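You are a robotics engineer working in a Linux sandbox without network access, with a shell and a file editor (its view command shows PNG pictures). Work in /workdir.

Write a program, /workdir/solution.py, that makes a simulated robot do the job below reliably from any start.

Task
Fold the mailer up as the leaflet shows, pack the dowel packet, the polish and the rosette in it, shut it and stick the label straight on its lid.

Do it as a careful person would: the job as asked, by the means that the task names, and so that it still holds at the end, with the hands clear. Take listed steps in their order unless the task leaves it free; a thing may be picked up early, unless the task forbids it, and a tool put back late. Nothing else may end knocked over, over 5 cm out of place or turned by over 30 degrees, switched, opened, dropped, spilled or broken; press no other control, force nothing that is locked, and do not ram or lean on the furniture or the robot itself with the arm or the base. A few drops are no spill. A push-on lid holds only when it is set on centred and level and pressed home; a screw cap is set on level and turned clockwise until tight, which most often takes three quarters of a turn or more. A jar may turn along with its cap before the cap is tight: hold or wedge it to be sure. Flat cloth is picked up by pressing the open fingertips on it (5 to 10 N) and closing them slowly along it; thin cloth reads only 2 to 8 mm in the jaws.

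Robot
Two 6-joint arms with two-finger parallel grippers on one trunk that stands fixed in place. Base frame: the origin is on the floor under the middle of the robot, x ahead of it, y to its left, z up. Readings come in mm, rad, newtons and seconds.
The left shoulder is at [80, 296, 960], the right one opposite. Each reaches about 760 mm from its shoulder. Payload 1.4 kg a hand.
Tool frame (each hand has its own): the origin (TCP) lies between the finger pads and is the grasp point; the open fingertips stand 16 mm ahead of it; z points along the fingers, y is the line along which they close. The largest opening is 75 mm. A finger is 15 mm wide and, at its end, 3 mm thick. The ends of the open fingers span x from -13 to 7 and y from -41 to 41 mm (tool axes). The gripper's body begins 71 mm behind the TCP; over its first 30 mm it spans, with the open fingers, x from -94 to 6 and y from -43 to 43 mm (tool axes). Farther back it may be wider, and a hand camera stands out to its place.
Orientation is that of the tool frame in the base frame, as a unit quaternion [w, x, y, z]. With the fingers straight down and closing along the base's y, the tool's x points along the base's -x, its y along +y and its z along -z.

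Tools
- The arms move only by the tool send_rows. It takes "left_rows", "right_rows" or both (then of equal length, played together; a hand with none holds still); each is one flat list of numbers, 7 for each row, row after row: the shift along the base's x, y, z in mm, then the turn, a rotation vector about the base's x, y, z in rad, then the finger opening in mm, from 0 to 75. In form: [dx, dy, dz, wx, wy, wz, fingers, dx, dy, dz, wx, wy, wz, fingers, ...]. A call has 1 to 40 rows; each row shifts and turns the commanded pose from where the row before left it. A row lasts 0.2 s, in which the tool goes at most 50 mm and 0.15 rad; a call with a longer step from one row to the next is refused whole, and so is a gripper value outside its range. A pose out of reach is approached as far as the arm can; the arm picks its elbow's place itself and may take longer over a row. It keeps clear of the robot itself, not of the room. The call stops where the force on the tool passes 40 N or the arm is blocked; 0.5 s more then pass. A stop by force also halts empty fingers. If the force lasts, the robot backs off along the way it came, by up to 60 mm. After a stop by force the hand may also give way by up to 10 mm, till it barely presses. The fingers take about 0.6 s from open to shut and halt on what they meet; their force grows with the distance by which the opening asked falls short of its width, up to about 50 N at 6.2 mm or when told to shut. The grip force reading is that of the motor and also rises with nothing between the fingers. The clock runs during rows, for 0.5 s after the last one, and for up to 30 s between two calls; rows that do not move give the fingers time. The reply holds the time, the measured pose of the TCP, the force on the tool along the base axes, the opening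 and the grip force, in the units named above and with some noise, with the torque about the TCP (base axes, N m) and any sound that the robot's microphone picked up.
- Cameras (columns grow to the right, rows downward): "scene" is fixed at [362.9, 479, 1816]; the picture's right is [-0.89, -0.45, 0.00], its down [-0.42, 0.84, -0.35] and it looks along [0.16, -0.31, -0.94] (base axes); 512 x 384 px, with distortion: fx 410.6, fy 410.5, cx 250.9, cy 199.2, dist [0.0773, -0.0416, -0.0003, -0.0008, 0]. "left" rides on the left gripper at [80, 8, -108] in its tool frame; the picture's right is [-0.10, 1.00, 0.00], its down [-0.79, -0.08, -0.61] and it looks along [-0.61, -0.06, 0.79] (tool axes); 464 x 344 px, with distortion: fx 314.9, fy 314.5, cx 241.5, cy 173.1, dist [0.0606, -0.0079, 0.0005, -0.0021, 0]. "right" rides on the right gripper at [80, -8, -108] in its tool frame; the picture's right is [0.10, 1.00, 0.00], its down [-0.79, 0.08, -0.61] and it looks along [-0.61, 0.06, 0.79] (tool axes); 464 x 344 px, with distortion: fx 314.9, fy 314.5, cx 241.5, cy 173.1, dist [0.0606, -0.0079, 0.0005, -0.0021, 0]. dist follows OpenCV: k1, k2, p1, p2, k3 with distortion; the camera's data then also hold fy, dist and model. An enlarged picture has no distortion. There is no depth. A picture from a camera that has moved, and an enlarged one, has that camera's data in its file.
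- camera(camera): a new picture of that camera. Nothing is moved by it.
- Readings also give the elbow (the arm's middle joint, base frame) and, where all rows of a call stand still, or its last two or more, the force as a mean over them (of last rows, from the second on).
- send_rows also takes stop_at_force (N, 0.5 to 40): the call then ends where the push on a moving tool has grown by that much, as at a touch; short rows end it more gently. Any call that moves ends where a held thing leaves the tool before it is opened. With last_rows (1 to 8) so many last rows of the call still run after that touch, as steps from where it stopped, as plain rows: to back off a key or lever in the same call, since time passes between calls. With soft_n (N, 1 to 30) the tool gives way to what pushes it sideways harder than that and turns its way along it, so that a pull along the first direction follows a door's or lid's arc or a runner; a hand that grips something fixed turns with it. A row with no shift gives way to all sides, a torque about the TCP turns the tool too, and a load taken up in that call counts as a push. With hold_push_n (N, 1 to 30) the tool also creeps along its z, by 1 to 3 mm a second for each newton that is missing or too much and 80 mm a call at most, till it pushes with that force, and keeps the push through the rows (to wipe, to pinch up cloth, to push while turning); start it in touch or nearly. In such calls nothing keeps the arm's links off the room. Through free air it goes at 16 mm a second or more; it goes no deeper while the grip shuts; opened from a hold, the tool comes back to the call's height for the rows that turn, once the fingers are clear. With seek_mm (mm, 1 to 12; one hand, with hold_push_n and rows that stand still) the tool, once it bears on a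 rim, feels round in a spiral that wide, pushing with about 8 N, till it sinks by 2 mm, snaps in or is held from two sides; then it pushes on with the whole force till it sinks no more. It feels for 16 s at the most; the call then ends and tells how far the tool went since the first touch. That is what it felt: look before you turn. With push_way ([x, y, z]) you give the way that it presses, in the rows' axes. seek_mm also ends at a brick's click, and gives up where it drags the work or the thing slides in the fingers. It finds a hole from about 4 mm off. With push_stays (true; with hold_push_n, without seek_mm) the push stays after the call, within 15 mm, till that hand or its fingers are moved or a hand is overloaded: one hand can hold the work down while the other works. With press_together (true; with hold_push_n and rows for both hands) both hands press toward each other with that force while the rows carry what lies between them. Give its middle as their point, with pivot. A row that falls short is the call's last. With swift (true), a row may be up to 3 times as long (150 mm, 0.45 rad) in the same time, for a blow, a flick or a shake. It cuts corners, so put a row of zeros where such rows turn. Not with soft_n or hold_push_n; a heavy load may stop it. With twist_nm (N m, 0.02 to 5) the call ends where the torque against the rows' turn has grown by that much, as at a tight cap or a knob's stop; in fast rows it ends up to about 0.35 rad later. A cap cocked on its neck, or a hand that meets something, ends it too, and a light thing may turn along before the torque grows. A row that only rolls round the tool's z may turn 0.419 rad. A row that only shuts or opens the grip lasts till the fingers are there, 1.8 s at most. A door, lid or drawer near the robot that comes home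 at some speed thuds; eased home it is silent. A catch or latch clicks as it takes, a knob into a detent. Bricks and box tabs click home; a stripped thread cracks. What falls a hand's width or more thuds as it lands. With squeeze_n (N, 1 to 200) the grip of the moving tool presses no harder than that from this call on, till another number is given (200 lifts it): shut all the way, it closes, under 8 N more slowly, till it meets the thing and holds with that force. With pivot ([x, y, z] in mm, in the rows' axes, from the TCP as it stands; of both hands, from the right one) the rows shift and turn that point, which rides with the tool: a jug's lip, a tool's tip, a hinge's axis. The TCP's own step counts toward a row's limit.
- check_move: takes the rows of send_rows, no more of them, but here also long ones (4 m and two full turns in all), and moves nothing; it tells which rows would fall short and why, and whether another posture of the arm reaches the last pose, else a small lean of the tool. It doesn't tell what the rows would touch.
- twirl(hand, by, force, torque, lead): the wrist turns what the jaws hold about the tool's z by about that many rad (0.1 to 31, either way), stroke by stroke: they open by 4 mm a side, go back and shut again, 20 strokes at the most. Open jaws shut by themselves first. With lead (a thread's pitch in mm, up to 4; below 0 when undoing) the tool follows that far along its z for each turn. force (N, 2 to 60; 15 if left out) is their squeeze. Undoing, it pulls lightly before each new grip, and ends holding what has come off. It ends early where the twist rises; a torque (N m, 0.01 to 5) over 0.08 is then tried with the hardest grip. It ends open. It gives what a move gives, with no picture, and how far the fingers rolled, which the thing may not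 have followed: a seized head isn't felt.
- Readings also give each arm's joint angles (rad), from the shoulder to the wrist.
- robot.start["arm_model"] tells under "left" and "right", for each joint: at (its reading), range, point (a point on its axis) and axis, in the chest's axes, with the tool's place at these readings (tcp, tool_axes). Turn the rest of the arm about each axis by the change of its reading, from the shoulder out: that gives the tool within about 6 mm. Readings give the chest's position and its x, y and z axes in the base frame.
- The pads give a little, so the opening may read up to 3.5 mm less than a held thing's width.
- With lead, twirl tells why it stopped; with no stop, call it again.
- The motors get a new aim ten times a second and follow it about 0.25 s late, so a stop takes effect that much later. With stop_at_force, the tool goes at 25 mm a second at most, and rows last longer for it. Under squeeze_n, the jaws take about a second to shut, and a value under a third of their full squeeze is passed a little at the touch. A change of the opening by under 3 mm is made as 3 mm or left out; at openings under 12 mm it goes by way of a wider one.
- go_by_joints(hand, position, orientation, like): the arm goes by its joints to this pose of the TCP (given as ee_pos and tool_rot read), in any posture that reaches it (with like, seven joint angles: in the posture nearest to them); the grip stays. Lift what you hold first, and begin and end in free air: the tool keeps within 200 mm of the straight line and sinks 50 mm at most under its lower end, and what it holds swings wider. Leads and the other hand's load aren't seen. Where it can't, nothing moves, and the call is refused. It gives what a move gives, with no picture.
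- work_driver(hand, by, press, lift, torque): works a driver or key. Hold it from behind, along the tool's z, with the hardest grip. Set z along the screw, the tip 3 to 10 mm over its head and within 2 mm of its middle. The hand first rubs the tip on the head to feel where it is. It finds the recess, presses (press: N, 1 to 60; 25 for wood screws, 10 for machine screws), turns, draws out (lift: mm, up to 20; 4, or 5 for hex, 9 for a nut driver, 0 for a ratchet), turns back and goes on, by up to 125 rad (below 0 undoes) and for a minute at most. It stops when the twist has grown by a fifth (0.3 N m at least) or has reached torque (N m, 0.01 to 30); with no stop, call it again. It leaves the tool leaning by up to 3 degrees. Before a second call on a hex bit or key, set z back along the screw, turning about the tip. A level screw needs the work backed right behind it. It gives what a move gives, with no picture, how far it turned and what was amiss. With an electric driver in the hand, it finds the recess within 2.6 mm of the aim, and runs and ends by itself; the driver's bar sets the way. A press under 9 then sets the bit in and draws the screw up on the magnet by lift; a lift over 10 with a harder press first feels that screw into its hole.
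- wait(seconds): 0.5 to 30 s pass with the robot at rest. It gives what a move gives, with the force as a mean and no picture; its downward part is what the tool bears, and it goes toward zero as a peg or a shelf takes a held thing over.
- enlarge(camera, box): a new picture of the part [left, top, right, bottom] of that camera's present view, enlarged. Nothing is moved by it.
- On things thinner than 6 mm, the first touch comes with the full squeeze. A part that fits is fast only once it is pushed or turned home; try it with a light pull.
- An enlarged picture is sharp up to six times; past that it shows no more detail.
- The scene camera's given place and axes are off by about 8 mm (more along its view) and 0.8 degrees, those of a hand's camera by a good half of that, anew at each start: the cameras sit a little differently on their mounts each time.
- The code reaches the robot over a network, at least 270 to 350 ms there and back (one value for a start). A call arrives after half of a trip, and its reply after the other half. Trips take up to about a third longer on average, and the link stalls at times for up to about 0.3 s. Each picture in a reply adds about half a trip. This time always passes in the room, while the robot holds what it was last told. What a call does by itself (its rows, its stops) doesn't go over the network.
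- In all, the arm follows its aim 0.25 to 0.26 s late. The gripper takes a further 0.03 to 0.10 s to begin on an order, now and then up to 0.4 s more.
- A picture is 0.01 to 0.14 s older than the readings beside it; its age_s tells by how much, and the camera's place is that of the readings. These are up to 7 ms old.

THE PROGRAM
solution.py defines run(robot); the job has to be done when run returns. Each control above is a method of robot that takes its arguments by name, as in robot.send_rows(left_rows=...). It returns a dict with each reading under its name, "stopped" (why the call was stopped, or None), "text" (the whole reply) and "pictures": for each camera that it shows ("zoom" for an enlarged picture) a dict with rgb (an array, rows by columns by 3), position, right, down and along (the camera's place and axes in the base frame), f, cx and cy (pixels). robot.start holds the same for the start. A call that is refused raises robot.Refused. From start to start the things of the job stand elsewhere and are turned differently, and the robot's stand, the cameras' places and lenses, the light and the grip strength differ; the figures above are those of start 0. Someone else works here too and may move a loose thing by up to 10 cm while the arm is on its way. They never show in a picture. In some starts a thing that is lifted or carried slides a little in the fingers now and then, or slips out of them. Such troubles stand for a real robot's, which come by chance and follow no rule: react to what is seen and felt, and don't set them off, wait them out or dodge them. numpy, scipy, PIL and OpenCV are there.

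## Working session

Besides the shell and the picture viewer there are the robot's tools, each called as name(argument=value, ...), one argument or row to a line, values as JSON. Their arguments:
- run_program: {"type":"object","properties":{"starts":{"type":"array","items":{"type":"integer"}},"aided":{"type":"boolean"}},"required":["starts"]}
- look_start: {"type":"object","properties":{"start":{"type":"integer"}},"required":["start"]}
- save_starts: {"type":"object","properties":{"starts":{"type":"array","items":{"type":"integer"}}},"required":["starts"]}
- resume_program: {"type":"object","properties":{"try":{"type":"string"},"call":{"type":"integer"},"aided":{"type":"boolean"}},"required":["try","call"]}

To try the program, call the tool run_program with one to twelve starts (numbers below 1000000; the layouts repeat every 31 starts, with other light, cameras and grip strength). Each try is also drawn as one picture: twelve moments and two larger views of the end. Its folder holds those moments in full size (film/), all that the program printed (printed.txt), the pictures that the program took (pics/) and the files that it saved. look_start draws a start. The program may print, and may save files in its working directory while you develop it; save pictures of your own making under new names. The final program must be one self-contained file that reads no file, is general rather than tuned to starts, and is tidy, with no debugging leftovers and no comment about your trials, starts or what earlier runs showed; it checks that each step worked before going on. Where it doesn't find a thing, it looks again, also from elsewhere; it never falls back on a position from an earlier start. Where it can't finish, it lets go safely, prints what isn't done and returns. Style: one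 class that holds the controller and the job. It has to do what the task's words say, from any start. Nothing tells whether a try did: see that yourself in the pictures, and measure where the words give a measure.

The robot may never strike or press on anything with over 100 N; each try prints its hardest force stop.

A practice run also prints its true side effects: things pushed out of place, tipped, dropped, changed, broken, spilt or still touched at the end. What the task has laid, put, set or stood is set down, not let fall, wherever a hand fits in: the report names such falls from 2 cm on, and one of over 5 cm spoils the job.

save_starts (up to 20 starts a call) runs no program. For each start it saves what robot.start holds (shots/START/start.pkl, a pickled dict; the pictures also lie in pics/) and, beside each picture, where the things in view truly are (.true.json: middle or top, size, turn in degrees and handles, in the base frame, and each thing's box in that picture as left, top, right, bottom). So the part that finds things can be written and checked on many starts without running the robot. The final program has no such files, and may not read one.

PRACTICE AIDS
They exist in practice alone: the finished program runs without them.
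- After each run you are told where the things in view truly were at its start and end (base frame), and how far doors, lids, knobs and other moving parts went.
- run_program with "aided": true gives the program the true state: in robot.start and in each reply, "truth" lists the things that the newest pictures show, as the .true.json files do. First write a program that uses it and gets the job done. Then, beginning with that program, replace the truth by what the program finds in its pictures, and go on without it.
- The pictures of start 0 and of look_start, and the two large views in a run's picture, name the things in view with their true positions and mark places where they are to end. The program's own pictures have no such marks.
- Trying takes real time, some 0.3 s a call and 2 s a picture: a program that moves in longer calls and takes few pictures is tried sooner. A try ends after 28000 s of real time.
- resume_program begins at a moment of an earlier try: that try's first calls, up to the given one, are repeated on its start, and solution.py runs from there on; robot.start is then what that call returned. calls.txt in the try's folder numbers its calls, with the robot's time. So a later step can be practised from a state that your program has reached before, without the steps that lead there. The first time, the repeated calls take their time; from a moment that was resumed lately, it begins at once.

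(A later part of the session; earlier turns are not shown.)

```bash
cd /workdir/dev; cat src/10_head.py; cat src/20_arm.py
```

```text
"""Fold a mailer from its flat blank, pack three things in it, shut it and label it.

Units are mm, N and degrees; joint angles are in rad. Poses are those of the true fingertips. The box's own frame
has its origin under the middle of the base, x to the right of the box, y toward the lid and z up.
"""
import re
from collections import Counter
from functools import partial
from itertools import product

import cv2
import numpy as np
from scipy.ndimage import distance_transform_edt, map_coordinates, uniform_filter1d
from scipy.optimize import least_squares
from scipy.sparse import csr_matrix
from scipy.sparse.csgraph import dijkstra
from scipy.spatial import cKDTree
from scipy.spatial.distance import cdist
from scipy.spatial.transform import Rotation

TABLE = 740.0
CARD = 3.0
X, Y, Z = np.eye(3)
MIDDLE = np.array([450.0, 150.0, TABLE])

# How far ahead the robot's stand reaches: for its hands, for raised card, and for flat card, which fits under its plate.
STAND = (182.0, 150.0, 110.0)
SIDES = {"left": -1, "right": 1}
OTHER = {"left": "right", "right": "left"}
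JOINTS = [0, 1, 3, 4, 5, 6]
TIP = np.array([-1.0, 0.0, 16.0])
DOWN = np.diag([-1.0, 1.0, -1.0])
FRICTION = np.radians([0.36, 1.45, 0.95, 0.85, 0.9, 0.78])
# Spread of the commanded pose (shift, turn) and of the joints' friction: at first, and what each move adds.
DOUBT = np.r_[[3.0] * 3, [0.008] * 3, 0.25 * FRICTION]
DRIFT = np.r_[[0.25] * 3, [0.0004] * 3, 0.015 * FRICTION]
DEADBAND = np.radians([0.05, 0.05, 0.07, 0.1, 0.1, 0.3])
PLAY = np.radians([0.2, 0.08, 0.05, 0.06, 0.1, 0.09])
STIFFNESS = np.array([80e3, 80e3, 80e3, 11e3, 11e3, 11e3])
# An arm counts as blocked if its command lies much farther off than this.
MOST_LAG = 134.0
# Spread of an arm's errors: joint zeros, foot shift and tilt, camera shift and turn, sag, link lengths.
ARM_ERRORS = np.r_[0.015, 0.03, 0.03, 0.04, 0.04, 0.05, [10.0] * 3, 0.006, 0.012, 0.005, [4.5] * 3, [0.007] * 3,
                   0.002, 0.002, 0.01, [3.0] * 4]
ARM_USUAL = np.r_[np.zeros(10), -0.022, np.zeros(10), -5, 0, -2, -3]

# Balls that cover a hand, from the fingertips back: x, y, z from the tips, the finger they ride on, radius.
HAND = np.array([(x, s * y, z, s, r) for x, y, z, r in
                 [(0, 1, -5, 6), (-1, 2, -17, 7), (-13, 2, -20, 7), (-4, 5, -38, 10), (-24, 5, -40, 10),
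                  (-7, 9, -60, 13), (-30, 9, -60, 13), (-50, 9, -66, 13),
                  (-10, 12, -80, 15), (-44, 12, -80, 15), (-78, 12, -82, 15)] for s in (-1, 1)]
                + [(x, y, -101, 0, 17) for x in (-9, -44, -78) for y in (-40, -14, 14, 40)]
                + [(-44, 0, -140, 0, 36), (-44, 0, -182, 0, 38), (8, 0, -135, 0, 14), (35, 0, -133, 0, 13),
                   (58, 0, -130, 0, 13), (84, 0, -127, 0, 26)], float)
# Points along the four edges of a finger, from the tip of its pad.
FINGER = np.array([(x, y, -back) for back in np.arange(0, 56, 1.5)
                   for x in (7, -7 - 0.75 * back) for y in (0, np.interp(back, (0, 2, 28, 58), (1.5, 3, 7, 19)))])
# Balls along the links: link, part of its length, offset toward the wrist's motor, radius.
ARM = [(2, 1.0, 64, 44), (2, 0.5, 14, 44), (1, 1.0, 0, 46), (1, 0.8, 0, 42), (1, 0.6, 0, 46), (1, 0.4, 0, 52),
       (1, 0.2, 0, 54), (1, 0.0, 0, 56), (0, 0.6, 0, 60), (0, 0.25, 0, 60)]
RADII = np.r_[HAND[:, 4], [ball[3] for ball in ARM]]
UPPER_ARM = len(RADII) - 2
# How much nearer each ball may come to the card and the table while the fingers work on them.
TOUCH = np.r_[[60] * 6, [16] * 16, np.zeros(len(RADII) - 22)]

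# The blank's right half: parent, a point on the hinge, the way out from the hinge, outline.
HALF_BLANK = {
    "base": (None, (0, 0), (0, 1), [(0, -51.6), (93.2, -51.6), (93.2, 51.6), (0, 51.6)]),
    "front wall": ("base", (0, -51.6), (0, -1),
                   [(0, -93), (5.2, -94.4), (9.1, -98.2), (10.5, -103.8), (89.7, -103.8), (89.7, -51.6), (0, -51.6)]),
    "back wall": ("base", (0, 51.6), (0, 1), [(0, 51.6), (89.7, 51.6), (89.7, 104.6), (0, 104.6)]),
    "lid": ("back wall", (0, 104.6), (0, 1), [(0, 104.6), (81.5, 104.6), (81.5, 204), (0, 204)]),
    "tuck": ("lid", (0, 204), (0, 1),
             [(0, 204), (77, 204), (77, 229.5), (75.6, 237), (70.7, 245.3), (63, 250.2), (55, 251.7), (0, 251.7)]),
    "front ear": ("front wall", (89.7, -72), (1, 0),
                  [(89.7, -101.8), (111, -100.4), (135.5, -85.8), (135.5, -58.3), (131.5, -54), (89.7, -54)]),
    "back ear": ("back wall", (89.7, 72), (1, 0),
                 [(89.7, 54.7), (131.5, 54.7), (135.7, 58.5), (135.7, 86), (111, 100.6), (89.7, 102.3)]),
    "wing": ("lid", (81.5, 137), (1, 0), [(81.5, 107), (88.5, 108.3), (96.5, 112), (104.5, 118.5), (112, 127.5),
                                          (125.4, 149.5), (125.4, 182.5), (81.5, 197.5)]),
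    "outer wall": ("base", (93.2, 0), (1, 0),
                   [(93.2, -51.6), (100, -52.6), (146.2, -52.6), (146.2, 52.4), (100, 52.4), (93.2, 51.6)]),
    "wall top": ("outer wall", (146.2, 0), (1, 0), [(146.2, -48.8), (153.15, -48.4), (153.15, 48.4), (146.2, 48.8)]),
    "inner wall": ("wall top", (153.15, 0), (1, 0), [(153.15, -48.4), (202, -45.7), (202, -9), (204.4, -8),
                                                     (204.4, 8), (202, 9), (202, 45.7), (153.15, 48.4)]),
}
# For some panels: the last one in their row, the row's length, and how far out it is pushed once it stands upright.
ROWS = {"front wall": ("front wall", 52.2, 39), "back wall": ("tuck", 200.1, 80),
        "left outer wall": ("left inner wall", 108.8, 84), "right outer wall": ("right inner wall", 108.8, 84)}
LID_FLAPS = ("tuck", "left wing", "right wing")
SLOT = (83.6, 88.0, 10.7)
# A crease gives way at this moment for each mm of its length, and keeps a share of the angle beyond its give.
CREASE, KEEPS, GIVE = 0.75, 0.64, 14.0
CLAMP = 26.0
BALANCE = np.array([0.0, 52.0, 0.0])

# The things to pack: length, width (0 if round), height.
THINGS = {"dowel packet": (56, 36, 20), "polish": (45, 0, 18), "rosette": (42, 0, 18)}
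SPOTS = {"dowel packet": (0, -15), "polish": (39, 22), "rosette": (-39, 22)}
LABEL = (60.0, 80.0)
# Where the label's middle goes, and how far it stands out from the fingertips that hold it.
LABEL_SPOT = np.array([25.0, 2.0, 56.0])
OVERHANG = 66.0
FEEDER = (120.0, 118.0, 75.0)
# How an edge shows: against what is not card, against other card, or by the dashes of its cut flutes.
BARE, SHADE, FLUTES = range(3)
CELL = 4.0
GRID = np.stack(np.meshgrid(np.arange(120, 1000, CELL), np.arange(-680, 760, CELL), [TABLE], indexing="ij"), -1)[:, :, 0]


def vec(*a):
    return np.array(a, float)


def unit(v):
    return v / np.linalg.norm(v, axis=-1, keepdims=True)


def exp(v):
    return cv2.Rodrigues(np.asarray(v, float))[0]


def log(R):
    w = 0.5 * vec(R[2, 1] - R[1, 2], R[0, 2] - R[2, 0], R[1, 0] - R[0, 1])
    s, c = np.linalg.norm(w), 0.5 * (np.trace(R) - 1)
    if s < 1e-4:
        return w if c > 0 else cv2.Rodrigues(R)[0].ravel()
    return w * np.arctan2(s, c) / s


def turn(axis, degrees):
    return exp(np.asarray(axis) * np.radians(degrees))


def cos(degrees):
    return np.cos(np.radians(degrees))


def sin(degrees):
    return np.sin(np.radians(degrees))


def heading(v):
    return np.degrees(np.arctan2(v[1], v[0]))


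def wrap(degrees, period=360):
    return (degrees + period / 2) % period - period / 2


def cross(a, b):
    return np.stack([a[..., 1] * b[..., 2] - a[..., 2] * b[..., 1], a[..., 2] * b[..., 0] - a[..., 0] * b[..., 2],
                     a[..., 0] * b[..., 1] - a[..., 1] * b[..., 0]], -1)


def dot(a, b):
    return (a * b).sum(-1)


def tool_axes(along, across):
    """Axes of a hand whose fingers point one way and close as nearly as they can along another."""
    z = unit(np.asarray(along, float))
    y = unit(across - z * (z @ across))
    return np.array([cross(y, z), y, z]).T


def pusher(push, tilt, lean, flip):
    """Axes of a hand that closes along a level way; its tips tilt ahead along that way and lean to its left."""
    tilted = turn(cross(Z, push), -tilt)
    return tool_axes(tilted @ turn(push, lean) @ -Z, flip * tilted @ push)


def grip_pose(foot, heading, lean):
    """Where the fingertips are, and the hand's axes, when it grips a thing that stands at a place."""
    R = turn(Z, heading) @ pusher(X, 0, lean, -1)
    return foot + 13 * Z + 6 * R[:, 2], R


def leaning(rng, most, count):
    """Random axes of a hand that points down or leans by up to so much."""
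    angles = rng.uniform((0, 0, -180), (360, most, 180), (count, 3))
    return Rotation.from_euler("ZYZ", angles, degrees=True).as_matrix() @ DOWN


def levers(tcp, R, points, axes):
    """How far the hand's weight hangs out from the shoulder, the elbow and the wrist."""
    return cross(tcp + R @ vec(-40, 0, -120) - points[1:4], axes[1:4])[:, 2]


def line(a, b, step):
    """Postures along the straight way from one to another."""
    n = int(np.abs((b - a) * [1.3, 1.3, 1.1, 0.8, 0.8, 0.6]).max() / step) + 1
    return a + (b - a) * (np.arange(n)[:, None] + 1) / n


def camera_axes(pic):
    u, _, vt = np.linalg.svd(np.array([pic["right"], pic["down"], pic["along"]], float).T)
    return u @ vt


def pixel(d, pic):
    """Pixels of points given in the camera's own axes."""
    z = np.maximum(d[..., 2], 1.0)
    x, y = d[..., 0] / z, d[..., 1] / z
    k = pic.get("dist", np.zeros(5))
    r2 = np.minimum(x * x + y * y, 2.0)
    m = 1 + k[0] * r2 + k[1] * r2 * r2
    return np.stack([pic["f"] * (x * m + 2 * k[2] * x * y + k[3] * (r2 + 2 * x * x)) + pic["cx"],
                     pic.get("fy", pic["f"]) * (y * m + k[2] * (r2 + 2 * y * y) + 2 * k[3] * x * y) + pic["cy"]], -1)


def project(points, pic):
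    return pixel((points - pic["at"]) @ pic["R"], pic)


def rays(uv, pic):
    """Unit rays through pixels, in the base frame."""
    d = np.zeros(np.shape(uv)[:-1] + (3,)) + Z
    for _ in range(4):
        d[..., :2] += (uv - pixel(d, pic)) / pic["f"]
    return unit(d) @ pic["R"].T


def sample(image, uv, outside=0.0):
    return map_coordinates(image, np.moveaxis(uv[..., ::-1], -1, 0), order=1, cval=outside)


def on_plane(uv, pic, z):
    """Where the rays through pixels meet a level plane."""
    d = rays(np.asarray(uv, float), pic)
    return pic["at"] + d * ((z - pic["at"][2]) / np.minimum(d[..., 2], -1e-3))[..., None]


def blobs(mask):
    """Outlines of the separate parts of a mask."""
    found = cv2.findContours(mask.astype(np.uint8), cv2.RETR_EXTERNAL, cv2.CHAIN_APPROX_NONE)[0]
    return [contour[:, 0] for contour in found if len(contour) > 12]


def filled(shape, polygon):
    return cv2.fillPoly(np.zeros(shape, np.uint8), [np.round(polygon).astype(np.int32)], 1) > 0


def hull(points):
    return cv2.convexHull(np.asarray(points, np.float32))[:, 0]


def block(middle, size, yaw=0.0):
    """Points through a box, or a disc if it has no width, that stands at a place on the table."""
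    length, width, height = size
    if width:
        plan = np.array(list(product(*(np.linspace(-a / 2, a / 2, int(a / 10) + 2) for a in (length, width)))))
    else:
        plan = np.array([(r * cos(a), r * sin(a)) for r in (length / 5, length / 2) for a in range(0, 360, 20)])
    points = [np.c_[plan, np.full(len(plan), z)] for z in np.linspace(0, height, int(height / 12) + 2)]
    return np.concatenate(points) @ turn(Z, yaw).T + vec(middle[0], middle[1], TABLE)


def disc(radius):
    return cv2.getStructuringElement(cv2.MORPH_ELLIPSE, (2 * radius + 1,) * 2)


def blank_panels():
    """Each panel's hinge, its map (4 pixels a mm), and points over its face and along its rim."""
    panels = {}
    for part, (parent, hinge, way, outline) in HALF_BLANK.items():
        outline = np.array(outline, float)
        if way[0] == 0:
            layouts = [(part, parent, 1, np.r_[outline, outline[::-1] * [-1, 1]])]
        else:
            layouts = [(f"{side} {part}", parent if parent in panels else f"{side} {parent}", s, outline[::s] * [s, 1])
                       for side, s in SIDES.items()]
        for name, mother, s, polygon in layouts:
            polygon = polygon[(polygon[:, 0] != 0) | (part == "front wall") & (polygon[:, 1] < -60)]
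            loops = [polygon] + [vec((a, -SLOT[2]), (a, SLOT[2]), (b, SLOT[2]), (b, -SLOT[2]))
                                 for a, b in (SLOT[:2], (-SLOT[1], -SLOT[0])) if part == "base"]
            rim, normals = [], []
            for loop in loops:
                for a, b in zip(loop, np.roll(loop, -1, 0)):
                    length = np.linalg.norm(b - a)
                    count = int((length - 1) / 4)
                    for u in (np.arange(count) + 0.5) / max(count, 1):
                        rim.append([*(a + (b - a) * (1.5 + u * (length - 3)) / length), CARD / 2])
                        normals.append([(b - a)[1] / length, (a - b)[0] / length, 0])
            corner = polygon.min(0) - 1
            image = np.zeros((4 * (np.ptp(polygon, axis=0) + 2)).astype(int)[::-1], np.uint8)
            cv2.fillPoly(image, [np.round(4 * (loop - corner)).astype(np.int32) for loop in loops], 1)
            face = np.argwhere(image[14::28, 14::28])[:, ::-1] * 7 + 3.5 + corner
            out = vec(s * way[0], way[1], 0)
            panels[name] = dict(parent=mother, hinge=vec(s * hinge[0], hinge[1], CARD / 2), out=out, axis=cross(out, Z),
                                corner=corner, map=image, rim=np.array(rim), normals=np.array(normals),
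                                points=np.r_[rim, np.c_[face, np.full(len(face), CARD / 2)]],
                                chain=[name] + (panels[mother]["chain"] if mother else []))
            reach = (polygon - panels[name]["hinge"][:2]) @ out[:2]
            panels[name]["moment"] = CREASE * np.ptp(polygon[reach < 1] @ cross(out, Z)[:2])
    return panels


def over(name, points):
    """Which points, given in the flat blank's frame, lie over or under a panel."""
    panel = PANELS[name]
    size = np.array(panel["map"].shape[::-1])
    u, v = np.clip(4 * (points[:, :2] - panel["corner"]) + 0.5, 0, size - 1).astype(int).T
    return panel["map"][v, u] > 0


PANELS = blank_panels()
NAMES = list(PANELS)
# All points along the panels' rims: their panels, their ways out, and which lie on a cut, not on a crease.
RIM, OUTWARD = (np.concatenate([PANELS[name][key] for name in NAMES]) for key in ("rim", "normals"))
OWNER = np.repeat(np.arange(len(NAMES)), [len(PANELS[name]["rim"]) for name in NAMES])
CUT = ~np.any([over(name, RIM + 0.7 * OUTWARD) for name in NAMES], 0)
# The panel of each of the card's points.
SOURCE = np.repeat(np.arange(len(NAMES)), [len(PANELS[name]["points"]) for name in NAMES])
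# For each crease, the panels that it carries.
RIDES = {name: np.array([name in PANELS[other]["chain"] for other in NAMES]) for name in NAMES}


def panel_frames(angles):
    """For each panel, the turn and shift that take it from the flat blank to its folded place."""
    frames = {"base": (np.eye(3), np.zeros(3))}
    for name in NAMES[1:]:
        panel = PANELS[name]
        R, t = frames[panel["parent"]]
< truncated lines 325-579 >
... high)
        if np.linalg.norm(e) > 5:
            raise Failure(f"the {hand} hand cannot reach {np.round(tip)}")
        return q

    def joints(self, hand):
        """The motors' angles, steadied with the reading of the TCP."""
        q = np.array(self.now[hand + "_joint angles"], float)[JOINTS]
        p, _, points, axes = self.forward(hand, q)
        J = cross(axes, p - points).T
        return q + J.T @ np.linalg.solve(J @ J.T + 200 ** 2 * np.eye(3), self.now[hand + "_ee_pos"] - p)

    def links(self, hand):
        return self.joints(hand) - PLAY * self.way[hand]

    def pose(self, hand):
        return self.true_pose(hand, self.links(hand))[:2]

    def goal(self, hand):
        return self.true_pose(hand, self.aim[hand])[:2]

    def width(self, hand):
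        return self.now[hand + "_gripper_width"]

    # ---------------------------------------------------------------- motion

    def call(self, name, **args):
        try:
            reply = getattr(self.robot, name)(**args)
        except self.robot.Refused as refusal:
            self.aim = {hand: self.links(hand) for hand in SIDES}
            raise Failure(f"the robot refused a call ({refusal})") from None
        if "left_ee_pos" in reply:
            self.now = reply
            self.clicks += "click" in reply["text"]
        return reply

    def play(self, hand, plan, **options):
        """Send a list of (commanded joint angles, opening); tells whether the hand got to its end."""
        for first in range(0, len(plan), 40):
            commands, openings = zip((self.command[hand], None), *plan[first:first + 40])
            poses = [self.forward(hand, command)[:2] for command in commands]
            rows = [float(value) for (p0, R0), (p1, R1), opening in zip(poses, poses[1:], openings[1:])
                    for value in (*(p1 - p0), *log(R1 @ R0.T), opening)]
            reply = self.call("send_rows", **{hand + "_rows": rows}, **options)
            self.command[hand], self.grip[hand] = commands[-1], openings[-1]
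            if reply["stopped"]:
                # A stop makes both arms slack, so one that was pressing has to press again.
                other = OTHER[hand]
                command, aim = self.command[other], self.aim[other]
                self.resync(hand)
                self.resync(other)
                if np.abs(command - aim).max() > 0.07:
                    self.aim[other] = aim
                    self.play(other, [(q, self.grip[other]) for q in np.linspace(self.command[other], command, 10)[1:]])
                return False
            if short := re.search(r"out of reach.*?row (\d+).*?short by ([\d.]+) mm", reply["text"]):
                row = int(short[1])
                share = min(float(short[2]) / (np.linalg.norm(poses[row][0] - poses[row - 1][0]) + 0.1), 1)
                self.resync(hand)
                self.command[hand] = commands[row] + (commands[row - 1] - commands[row]) * share
                return False
        return True

    def resync(self, hand):
        self.command[hand], self.aim[hand] = self.joints(hand), self.links(hand)
        self.doubt[hand][:6, :6] += np.diag((4 * DOUBT[:6]) ** 2)

    def burden(self, hand, q):
        """How the joints' friction scales with the weight that they bear in a posture."""
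        return np.r_[1, (0.05, 0.6, 0.85) + np.abs(levers(*self.forward(hand, q))) / (400, 700, 330), 1, 1]

    def track(self, hand, path):
        """Commands that take the joints along (angles, opening, force), ahead of their friction, and ease out."""
        plan, last, at = [], self.command[hand], self.links(hand)
        lead = np.clip((last - at) / (self.friction[hand] * self.burden(hand, at) + PLAY), -1, 1)
        for q, grip, force in path:
            friction, moves = self.friction[hand] * self.burden(hand, q), np.abs(q - at) > DEADBAND
            self.way[hand] = np.where(moves, np.sign(q - at), self.way[hand])
            lead, at = np.where(moves, self.way[hand], lead), np.where(moves, q, at)
            steps = [at + lead * (friction + PLAY)]
            if force is not None:
                J = self.true_pose(hand, q)[2][:3]
                give = J.T @ force / STIFFNESS
                give += np.where(np.abs(q - self.aim[hand]) > 4e-4, lead, np.tanh(give / 0.005)) * (friction + PLAY)
                steps = [q + give * MOST_LAG / max(np.linalg.norm(J @ give), MOST_LAG)]
            if not plan and np.abs(steps[0] - q + self.aim[hand] - last).max() > 0.01:
                steps.insert(0, steps[0] - q + self.aim[hand])
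            for step in steps:
                (p0, R0), (p1, R1) = self.forward(hand, last)[:2], self.forward(hand, step)[:2]
                n = int(max(np.linalg.norm(p1 - p0) / 46, np.linalg.norm(log(R1 @ R0.T)) / 0.135)) + 1
                plan += [(last + (step - last) * (i + 1) / n, grip) for i in range(n)]
                last = step
            self.aim[hand] = q
        before = plan[-2][0] if len(plan) > 1 else self.command[hand]
        return plan[:-1] + [(before + share * (last - before), plan[-1][1]) for share in (0.55, 0.85, 1, 1)]

    def learn_friction(self, hand, before, most=np.inf):
        """After a move through free air, the joints' lags show their friction and where the command truly stands.

        If the hand ends more than so many mm off its goal, it is the command that is in doubt."""
        if np.linalg.norm(self.pose(hand)[0] - self.goal(hand)[0]) > most:
            self.doubt[hand][:6, :6] += np.diag((10 * DOUBT[:6]) ** 2)
        q, way = self.joints(hand), self.way[hand]
        burden, inverse = way * self.burden(hand, q), np.linalg.inv(self.true_pose(hand, q)[2])
        surplus = self.command[hand] - q - burden * self.friction[hand]
        k = (np.abs(q - before) > 0.002) | (way * surplus > 0)
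        H, P = np.c_[inverse, np.diag(burden)][k], self.doubt[hand] + np.diag(DRIFT ** 2)
        noise = inverse[k] * (DOUBT[:6] / 3) ** 2 @ inverse[k].T + 0.0025 ** 2 * np.eye(k.sum())
        gain = P @ H.T @ np.linalg.inv(H @ P @ H.T + noise)
        change = gain @ surplus[k]
        self.command[hand], self.doubt[hand] = self.command[hand] - inverse @ change[:6], P - gain @ H @ P
        self.friction[hand] = np.clip(self.friction[hand] + change[6:], 0.4 * FRICTION, 2 * FRICTION)

    def trace(self, hand, stops, step):
        """Joint path along straight lines through stops of (tip, axes, opening, force); None keeps a value."""
        q, grip, path = self.aim[hand], self.grip[hand], []
        p0, R0 = self.goal(hand)
        for stop in stops:
            p1, R1, opening, force = (*stop, None, None, None)[:4]
            p1, R1 = p0 if p1 is None else p1, R0 if R1 is None else R1
            start, grip = grip, grip if opening is None else float(opening)
            spin = log(R1 @ R0.T)
            n = int(max(np.linalg.norm(p1 - p0) / step, np.linalg.norm(spin) / min(0.12, step / 100),
                        abs(grip - start) / (2 * step))) + 1
            for u in (np.arange(n) + 1) / n:
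                q = self.inverse(hand, p0 + (p1 - p0) * u, exp(spin * u) @ R0, q)
                path.append((q, start + (grip - start) * u, force))
            p0, R0 = p1, R1
        return path

    def move(self, hand, *stops, step=15.0, exact=None, rest=0, **options):
        """Go through some stops; tells whether nothing stopped the hand."""
        before, error, plan = self.joints(hand), self.error(hand), self.track(hand, self.trace(hand, stops, step))
        free = self.play(hand, plan + plan[-1:] * (1 if exact else rest), **options)
        return free and (not exact or self.error(hand) < error + 11 and self.settle(hand, before, exact))

    def error(self, hand):
        (p, R), (goal, axes) = self.pose(hand), self.goal(hand)
        return np.linalg.norm(np.r_[p - goal, 50 * log(R @ axes.T)])

    def settle(self, hand, before, exact):
        """Correct a move till the tips are within so many mm of their goal; if they are held up, take that back."""
        friction, doubt, shift = self.friction[hand], self.doubt[hand].copy(), 0
        for again in (True, True, True, False):
            command = self.command[hand]
            self.learn_friction(hand, before)
            before, shift = self.joints(hand), shift + command - self.command[hand]
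            if self.error(hand) < (exact if again else exact + 3):
                return True
            if not again:
                self.friction[hand], self.doubt[hand], self.command[hand] = friction, doubt, self.command[hand] + shift
            if not self.play(hand, self.track(hand, [(self.aim[hand], self.grip[hand], None)])):
                break
        self.note("NOT SETTLED", hand, self.error(hand))
        return False

    def map_room(self, without=None):
        """Work out how far each place over the table is from all that stands on it, but for the mailer."""
        groups = [thing["points"] for name, thing in self.things.items() if name != without]
        index = np.round((np.concatenate([self.clutter, self.feeder, *groups]) - GRID[0, 0]) / (2 * CELL)).astype(int)
        free = np.ones((*GRID[::2, ::2].shape[:2], 64), bool)
        free[tuple(index[((index >= 0) & (index < free.shape)).all(1)].T)] = free[-1, -1, -1] = False
        self.room = 2 * CELL * distance_transform_edt(free).astype(np.float32) - 2

    def clearance(self, points, stand=STAND[0]):
        """How far points are from the robot's stand and from the things on the table."""
        x, y, z = np.moveaxis(points, -1, 0)
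        plate = np.hypot(np.maximum(x - stand, 0), np.maximum(z - 865, 0))
        feet = np.hypot(np.maximum(np.hypot(x - 60, np.abs(y) - 300) - 76, 0), np.maximum(z - 985, 0))
        index = np.moveaxis(points - GRID[0, 0], -1, 0) / (2 * CELL)
        return np.min([plate, feet, map_coordinates(self.room, index, order=1, mode="nearest")], 0)

    def gaps(self, balls, card=None, place=None, other=None, touch=0.0):
        """Each ball's distance from the table, the card, the robot's body, the other things and the other arm."""
        gap = np.hypot(np.maximum(balls[..., 2] - TABLE, 0), np.maximum(self.edge - balls[..., 0], 0))
        if card is not None:
            M, origin = box_frame(place)
            gap = np.minimum(gap, card.query((balls - origin) @ M, distance_upper_bound=100)[0] - CARD / 2)
        gap += touch
        gap[..., :UPPER_ARM] = np.minimum(gap[..., :UPPER_ARM], self.clearance(balls[..., :UPPER_ARM, :]))
        if other is not None:
            gap = np.minimum(gap, (cdist(balls.reshape(-1, 3), other) - RADII).min(1).reshape(gap.shape))
        return gap - RADII

    def surroundings(self, hand):
        other = self.balls(OTHER[hand], self.links(OTHER[hand]), self.width(OTHER[hand]))
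        card = None if self.place is None else cKDTree(card_points(self.angles))
        return card, self.place, other

    def free_route(self, hand, goal, opening, load, wanted):
        """Postures that lead to a goal round whatever is in the way: two trees grow toward each other."""
        start, around = self.aim[hand], self.surroundings(hand)
        low, high = self.chain[hand]["range"].T + [[0.1], [-0.1]]
        low[2] += 0.45

        def spare(q):
            return self.gaps(self.balls(hand, q, opening), *around) - load * (np.arange(len(RADII)) < 2)

        def advance(a, b):
            q = line(a, b, 0.035)
            needs = [np.minimum(gap + 40 * np.abs(q - end).max(1)[:, None], margin) for end, gap in ends]
            blocked = (spare(q) < np.minimum(*needs)).any(1)
            return np.r_[[a], q][blocked.argmax() * 3 // 4] if blocked.any() else b

        def backed(q, scatter):
            _, R, J = self.true_pose(hand, q)
            shift = self.rng.random(2) @ [Z, -R[:, 2]] + self.rng.normal(0, 0.25, 3)
            return q + scatter * np.clip(np.linalg.solve(J, np.r_[70 * shift, self.rng.normal(0, 0.06, 3)]), -0.6, 0.6)

        ends, trees = [(end, spare(end) - 1.5) for end in (start, goal)], ([[start]], [[goal]])
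        for i in range(900):
            margin = np.interp(i, (100, 500), (wanted, 11))
            if i % 4 < 2:
                tree = trees[1 - i % 2]
                target = backed(tree[self.rng.integers(len(tree))][-1], min(i, 1))
            else:
                target = start + (goal - start) * self.rng.random() + self.rng.normal((0, -0.4, 0, 0.25, 0, 0), 0.3)
            target, halves = np.clip(target, low, high), []
            for tree in trees[::1 if i % 2 else -1]:
                route = min(tree, key=lambda route: np.abs(route[-1] - target).sum())
                halves.append(route + [advance(route[-1], target)])
                target = halves[-1][-1]
                if np.abs(target - route[-1]).max() > 0.02:
                    tree.append(halves[-1])
            if np.array_equal(halves[0][-1], halves[1][-1]):
                route, short = (halves[0] + halves[1][-2::-1])[::1 if i % 2 else -1], [start]
                while len(route) > 1:
                    skip = next((n for n in range(len(route) - 1, 1, -1) if advance(route[0], route[n]) is route[n]), 1)
                    route = route[skip:]
                    short.append(route[0])
                return short
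        raise Failure(f"the {hand} arm finds no free way")

    def travel(self, hand, goal, opening=None, load=0.0):
        """Go by the joints through free air; a load reaches that far round the fingertips."""
        opening = self.grip[hand] if opening is None else opening
        for margin in (25, 45, 60):
            route = self.free_route(hand, goal, opening, load, margin)
            self.away = [other for other in self.away if other != hand] + [hand]
            path = [(q, opening, None) for a, b in zip(route, route[1:]) for q in line(a, b, 0.075)]
            plan, before = self.track(hand, path), self.joints(hand)
            empty = self.width(hand) < self.grip[hand] + 3
            if self.play(hand, plan + plan[-1:], **dict(squeeze_n=200) if empty else {}):
                return self.learn_friction(hand, before, 25)
        raise Failure(f"the {hand} arm met something on its way")

    def go(self, hand, tip, R, opening=None, load=0.0):
        self.travel(hand, self.inverse(hand, tip, R), opening, load)

    def park(self, *hands):
        """Take these hands aside, the one that moved last first."""
        for hand in [hand for hand in self.away[::-1] if hand in hands]:
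            out = vec(0.45, -0.9 * SIDES[hand], 0)
            aside = self.chain[hand]["foot"] + 270 * out, turn(Z, heading(out)) @ DOWN
            try:
                self.go(hand, *aside)
            except Failure:
                tip, R = self.pose(hand)
                self.move(hand, (tip + 35 * (Z - R[:, 2]),), step=8)
                self.go(hand, *aside)
            self.away.remove(hand)
            self.fix[hand][6:9] -= self.corrected[hand]
            self.corrected[hand] = 0 * Z
```

```bash
cd /workdir/dev; sed -n 322,463p src/10_head.py; sed -n 1,118p src/20_arm.py
```

```text
    for name in NAMES[1:]:
        panel = PANELS[name]
        R, t = frames[panel["parent"]]
        folded = R @ turn(panel["axis"], angles[name])
        frames[name] = folded, t + (R - folded) @ panel["hinge"]
    return frames


def card_points(angles):
    return np.concatenate([PANELS[name]["points"] @ R.T + t for name, (R, t) in panel_frames(angles).items()])


def placed(angles, name, point):
    """Where a point of a panel, given in the flat blank's frame, has got to."""
    R, t = panel_frames(angles)[name]
    return R @ point + t


def touching(angles, name, point, R, lead):
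    """Where a pad's tip is when its finger touches a panel's face near a point on it, and the way that it pushes.

    The finger is the one on the side of the tool's y given by lead; with lead 0 the fingers are shut."""
    (axes, shift), face = panel_frames(angles)[name], -1 if point[2] else 1
    finger = np.concatenate([FINGER * [1, side, 1] for side in ([lead] if lead else [1, -1])]) @ R.T @ axes
    depth = (face * finger[over(name, finger + point), 2]).max(initial=0)
    return axes @ (point - face * depth * Z) + shift, face * axes[:, 2]


def sole(R, opening=0.0):
    """How far the fingers' lowest corner lies below the middle of their tips, for one or many sets of axes."""
    return -(np.concatenate([FINGER * [1, s, 1] + s * opening / 2 * Y for s in (1, -1)]) @ R[..., 2, :].T).min(0)


def finger_gap(card, tips, Rs, openings):
    """How near the fingers come to a tree of the card's points, up to 7 mm, in one or many poses."""
    local = np.concatenate([FINGER * [1, s, 1] + np.multiply.outer(openings, [s * Y / 2]) for s in (1, -1)], -2)
    return card.query(tips[..., None, :] + local @ Rs.swapaxes(-1, -2), distance_upper_bound=7)[0].min(-1, initial=7)


def gaps_between(balls, path):
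    """How near each ball of an arm, in one or many postures, comes to those of another arm along its path."""
    distances = [(cdist(other, balls.reshape(-1, 3)) - RADII[:, None]).min(0) for other in path]
    return np.min(distances, 0).reshape(balls.shape[:-1]) - RADII


def limited(v, most):
    return v * min(1, most / (np.linalg.norm(v) + 1e-9))


def span(rest):
    """How far a crease that rests at an angle bends on before it gives way."""
    return max(rest, 0) * (1 / KEEPS - 1) + GIVE


def spring(name, rest, angle):
    """The moment with which a crease resists at an angle."""
    return PANELS[name]["moment"] * np.clip((angle - rest) / span(rest), 0.02, 1)


def sprung(angle):
    """The angle to which a crease springs back from this one."""
    return KEEPS * (angle - GIVE)


def bowed(angles, names, point, push):
    """The angles of the creases between a push on a point and the crease that it works on."""
    panels = {name: PANELS[name] for name in names}
    return {name: angles[name] + span(angles[name]) * min(push * (point - p["hinge"]) @ p["out"] / p["moment"], 1)
            for name, p in panels.items()}


def needed_press(holds, openings, tips, forces):
    """How hard each of some points must be held down, for the mailer neither to slide nor to tip under these pushes.

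    The nearer a point is to a corner of its panel, the more easily the mailer turns round it."""
    radius = 0.8 * ((93.2, 51.6) - np.abs(holds[:, :2])).max(1) + openings / 4 + 3
    twist = np.abs(cross(tips - holds[:, None], forces)[..., 2]) / np.maximum(radius, 1)[:, None]
    press = (forces[:, 2] + (np.linalg.norm(forces[:, :2], axis=1) + twist) / 0.55).max(1)
    for way, edge in ((X, 93.2), (-X, 93.2), (Y, 51.6), (-Y, 51.6)):
        tipping = (forces[:, 2] * (edge - tips @ way) + forces @ way * tips[:, 2]).max()
        lever = edge - holds @ way
        hinged = tipping + forces[:, 2].max() * 60 * (lever < -53) - 65
        press = np.maximum(press, np.where(lever > 0, (tipping - 50) / np.maximum(lever, 1), hinged))
    return press


def side_wall(side, outer, bend):
    """A side wall's three angles, from the first and the sum of the other two."""
    top = np.interp(bend, (0, 75, 180), (0, 72, 86))
    return {f"{side} outer wall": outer, f"{side} wall top": top, f"{side} inner wall": bend - top}


def bend_of(angles, side):
    return angles[f"{side} wall top"] + angles[f"{side} inner wall"]


def row_and_ears(side):
    return [f"{side} {part}" for part in ("outer wall", "back ear", "front ear")]


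def locked(angles, side):
    return angles[f"{side} outer wall"] > 80 and bend_of(angles, side) > 160


def pushed_back(angles):
    """The folds with an open lid as far back as a hand that reaches under it may push it."""
    return {**angles, "lid": 23} if 23 < angles["lid"] < 50 else angles


def stop(tip, R, opening=0.0, folds=None, force=0 * Z):
    """A pose on a hand's way in the box's frame, with the folds that have changed by then and the push it takes."""
    return dict(tip=tip, R=R, opening=opening, folds=folds or {}, force=force)


def shifted(way, shift):
    return [{**s, "tip": s["tip"] + shift} for s in way]


def fold(name, lay_out, action, *outcomes):
    """A step of the folding: its name, what lays out its work, its action, and the angles that should or may come of it."""
    return name, lay_out, action, outcomes


def cast(origin, directions, frames):
    """The panel that each ray meets first (-1 for none), and how far off."""
    first, distance = np.full(len(directions), -1), np.full(len(directions), 1e5)
    for name, (R, t) in frames.items():
        o, d = (origin - t) @ R, directions @ R
        far = ((CARD if o[2] > CARD / 2 else 0) - o[2]) / np.where(d[:, 2] == 0, 1e-9, d[:, 2])
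        hit = over(name, o + far[:, None] * d) & (far > 0) & (far < distance)
        first[hit], distance[hit] = NAMES.index(name), far[hit]
    return first, distance


def box_frame(place):
    return turn(Z, place[2]), vec(place[0], place[1], TABLE)


class Failure(Exception):
    """A step that could not be done."""


class MailerJob:
    """The controller of both arms, and the job."""

    def __init__(self, robot):
        self.robot = robot
        self.now = robot.start
        self.lens = robot.start["pictures"]
        self.rng = np.random.default_rng(0)
        self.chain, self.mount, self.fix, self.apex = {}, {}, {}, {}
        self.aim, self.command, self.friction, self.doubt, self.way, self.grip = {}, {}, {}, {}, {}, {}
        self.scene_fix, self.corrected = np.zeros(6), {hand: 0 * Z for hand in SIDES}
        self.sightings, self.away = [], list(SIDES)
        self.place, self.angles = None, dict.fromkeys(NAMES[1:], 0.0)
        self.best, self.tries, self.clicks = dict(self.angles), Counter(), 0
        self.edge, self.end, self.clutter, self.things = 0.0, -1000.0, np.zeros((0, 3)), {}
        self.label, self.feeder, self.packed, self.carried = None, np.zeros((0, 3)), {}, {}
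        self.map_room()
        for hand in SIDES:
            self.chain[hand] = self.read_chain(robot.start["arm_model"][hand])
            self.fix[hand] = np.zeros(len(ARM_ERRORS))
            self.chain[hand]["zero"] += self.chain[hand]["at"] - self.solve(hand, *self.true_pose(
                hand, self.chain[hand]["at"])[:2])[0]
            self.fix[hand] = ARM_USUAL.copy()
            self.aim[hand], self.command[hand] = self.joints(hand), self.joints(hand)
            self.friction[hand], self.doubt[hand], self.way[hand] = FRICTION.copy(), np.diag(DOUBT ** 2), np.zeros(6)
            self.grip[hand] = 75.0
            p, R = self.forward(hand, self.aim[hand])[:2]
            self.mount[hand] = R.T @ (self.lens[hand]["position"] - p), R.T @ camera_axes(self.lens[hand])

    # ---------------------------------------------------------------- kinematics

    def read_chain(self, model):
        lift = vec(*self.now["chest position"]).round(-1)
        axes, points = unit(np.array(model["axis"], float)[JOINTS]), np.array(model["point"])[JOINTS] + lift
        u, _, vt = np.linalg.svd(np.array(model["tool_axes"], float).T)
        tcp, wrist = np.array(model["tcp"]) + lift, points[4] + axes[4] * dot(points[5] - points[4], axes[4])
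        foot = vec(*points[0, :2], points[1, 2])
        return dict(at=np.array(model["at"])[JOINTS], range=np.array(model["range"])[JOINTS], point=points, axis=axes,
                    tcp=tcp, R=u @ vt, foot=foot, hand=(tcp - wrist) @ u @ vt + TIP, zero=np.zeros(6),
                    sign=np.where([1, 0, 0, 0, 1, 1], -np.sign(axes[0, 2]), 1),
                    bones=np.linalg.norm(np.diff([foot, *points[1:4], wrist], axis=0), axis=1))

    def forward(self, hand, q):
        """TCP pose by the motors' model, with the joints' points and axes."""
        c = self.chain[hand]
        R, t, points, axes = np.eye(3), np.zeros(3), [], []
        for point, axis, angle in zip(c["point"], c["axis"], q - c["at"]):
            points.append(R @ point + t)
            axes.append(R @ axis)
            R = R @ exp(axis * angle)
            t = points[-1] - R @ point
        return R @ c["tcp"] + t, R @ c["R"], np.array(points), np.array(axes)

    def true_pose(self, hand, q, fix=None):
        """Fingertip pose with the calibration applied, and its Jacobian."""
        fix = self.fix[hand] if fix is None else fix
        p, R, points, axes = self.forward(hand, q + fix[:6])
        sag = fix[18:21] * levers(p, R, points, axes) / 100
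        move = sag @ cross(axes[1:4], p - points[1:4]) + fix[21:25] @ unit(np.diff(points[:5], axis=0))
        tilt = exp(fix[9:12])
        R = tilt @ exp(sag @ axes[1:4]) @ R
        tip = tilt @ (p + move - MIDDLE) + MIDDLE + fix[6:9] + R @ TIP
        return tip, R, np.vstack([cross(axes, p + R @ TIP - points).T, axes.T])

    def solve(self, hand, tips, Rs):
        """Rough joint angles for many poses at once, and how far they keep from the joints' limits."""
        c, fix = self.chain[hand], self.fix[hand]
        tilt, (offset, upper, fore, knuckle) = exp(fix[9:12]), c["bones"] + fix[21:25]
        Rs = tilt.T @ Rs
        w = (tips - MIDDLE - fix[6:9]) @ tilt + MIDDLE - Rs @ c["hand"] - c["foot"]
        out = unit(w * [1, 1, 0])
        side, z = cross(Z, out), Rs[..., 2]
        pitch = np.arctan2(dot(z, out), z[..., 2]) % (2 * np.pi)
        r, h = dot(w, out) - offset - knuckle * np.sin(pitch), w[..., 2] - knuckle * np.cos(pitch)
        bend = np.arccos(np.clip((r * r + h * h - upper ** 2 - fore ** 2) / (2 * upper * fore), -1, 1))
        lean = np.arctan2(r, h) - np.arctan2(fore * np.sin(bend), upper + fore * np.cos(bend))
        q = np.stack([-np.arctan2(out[..., 1], out[..., 0]), lean, bend, pitch - lean - bend,
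                      np.arcsin(np.clip(dot(z, side), -1, 1)),
                      np.arctan2(-dot(Rs[..., 0], side), dot(Rs[..., 1], side))], -1)
        q = q * c["sign"] + c["zero"] - fix[:6]
        low, high = c["range"].T
        return q, np.minimum(np.minimum(q - low, high - q).min(-1), bend - 0.3)

    def balls(self, hand, q, opening):
        """Centres of the balls that cover an arm, for many joint angles at once."""
        c, fix = self.chain[hand], self.fix[hand]
        a = np.moveaxis((q + fix[:6] - c["zero"]) * c["sign"], -1, 0)[..., None]
        out = X * np.cos(a[0]) - Y * np.sin(a[0])
        side = cross(Z, out)
        bones = c["bones"] + fix[21:25]
        points = [c["foot"] + bones[0] * out]
        for length, pitch in zip(bones[1:], np.cumsum(a[1:4], 0)):
            along = out * np.sin(pitch) + Z * np.cos(pitch)
            points.append(points[-1] + length * along)
        z, y = along * np.cos(a[4]) + side * np.sin(a[4]), side * np.cos(a[4]) - along * np.sin(a[4])
        y = y * np.cos(a[5]) + cross(y, z) * np.sin(a[5])
        local = HAND[:, :3] + c["hand"] + np.multiply.outer(opening, HAND[:, 3])[..., None] * Y / 2
        links = [points[i] + u * (points[i + 1] - points[i]) + off * cross(along, side) for i, u, off, _ in ARM]
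        centres = np.concatenate([points[3][..., None, :] + local @ np.stack([cross(y, z), y, z], -2),
                                  np.stack(links, -2)], -2)
        return (centres - MIDDLE) @ exp(fix[9:12]).T + MIDDLE + fix[6:9]

    def inverse(self, hand, tip, R, q=None):
        """Joint angles for a true fingertip pose."""
        weight = vec(1, 1, 1, 120, 120, 120)
        low, high = self.chain[hand]["range"].T + [[0.03], [-0.03]]
        low[2] += 0.25
        q = np.clip(self.solve(hand, tip, R)[0] if q is None else q, low, high)
        for _ in range(30):
            p1, R1, J = self.true_pose(hand, q)
            e = np.r_[tip - p1, log(R @ R1.T)] * weight
            if np.linalg.norm(e) < 0.05:
                break
            J = J * weight[:, None]
            step = np.linalg.solve(J.T @ J + 10 * np.eye(6), J.T @ e)
            q = np.clip(q + step * min(1.0, 0.4 / np.abs(step).max()), low, high)
        if np.linalg.norm(e) > 5:
            raise Failure(f"the {hand} hand cannot reach {np.round(tip)}")
```

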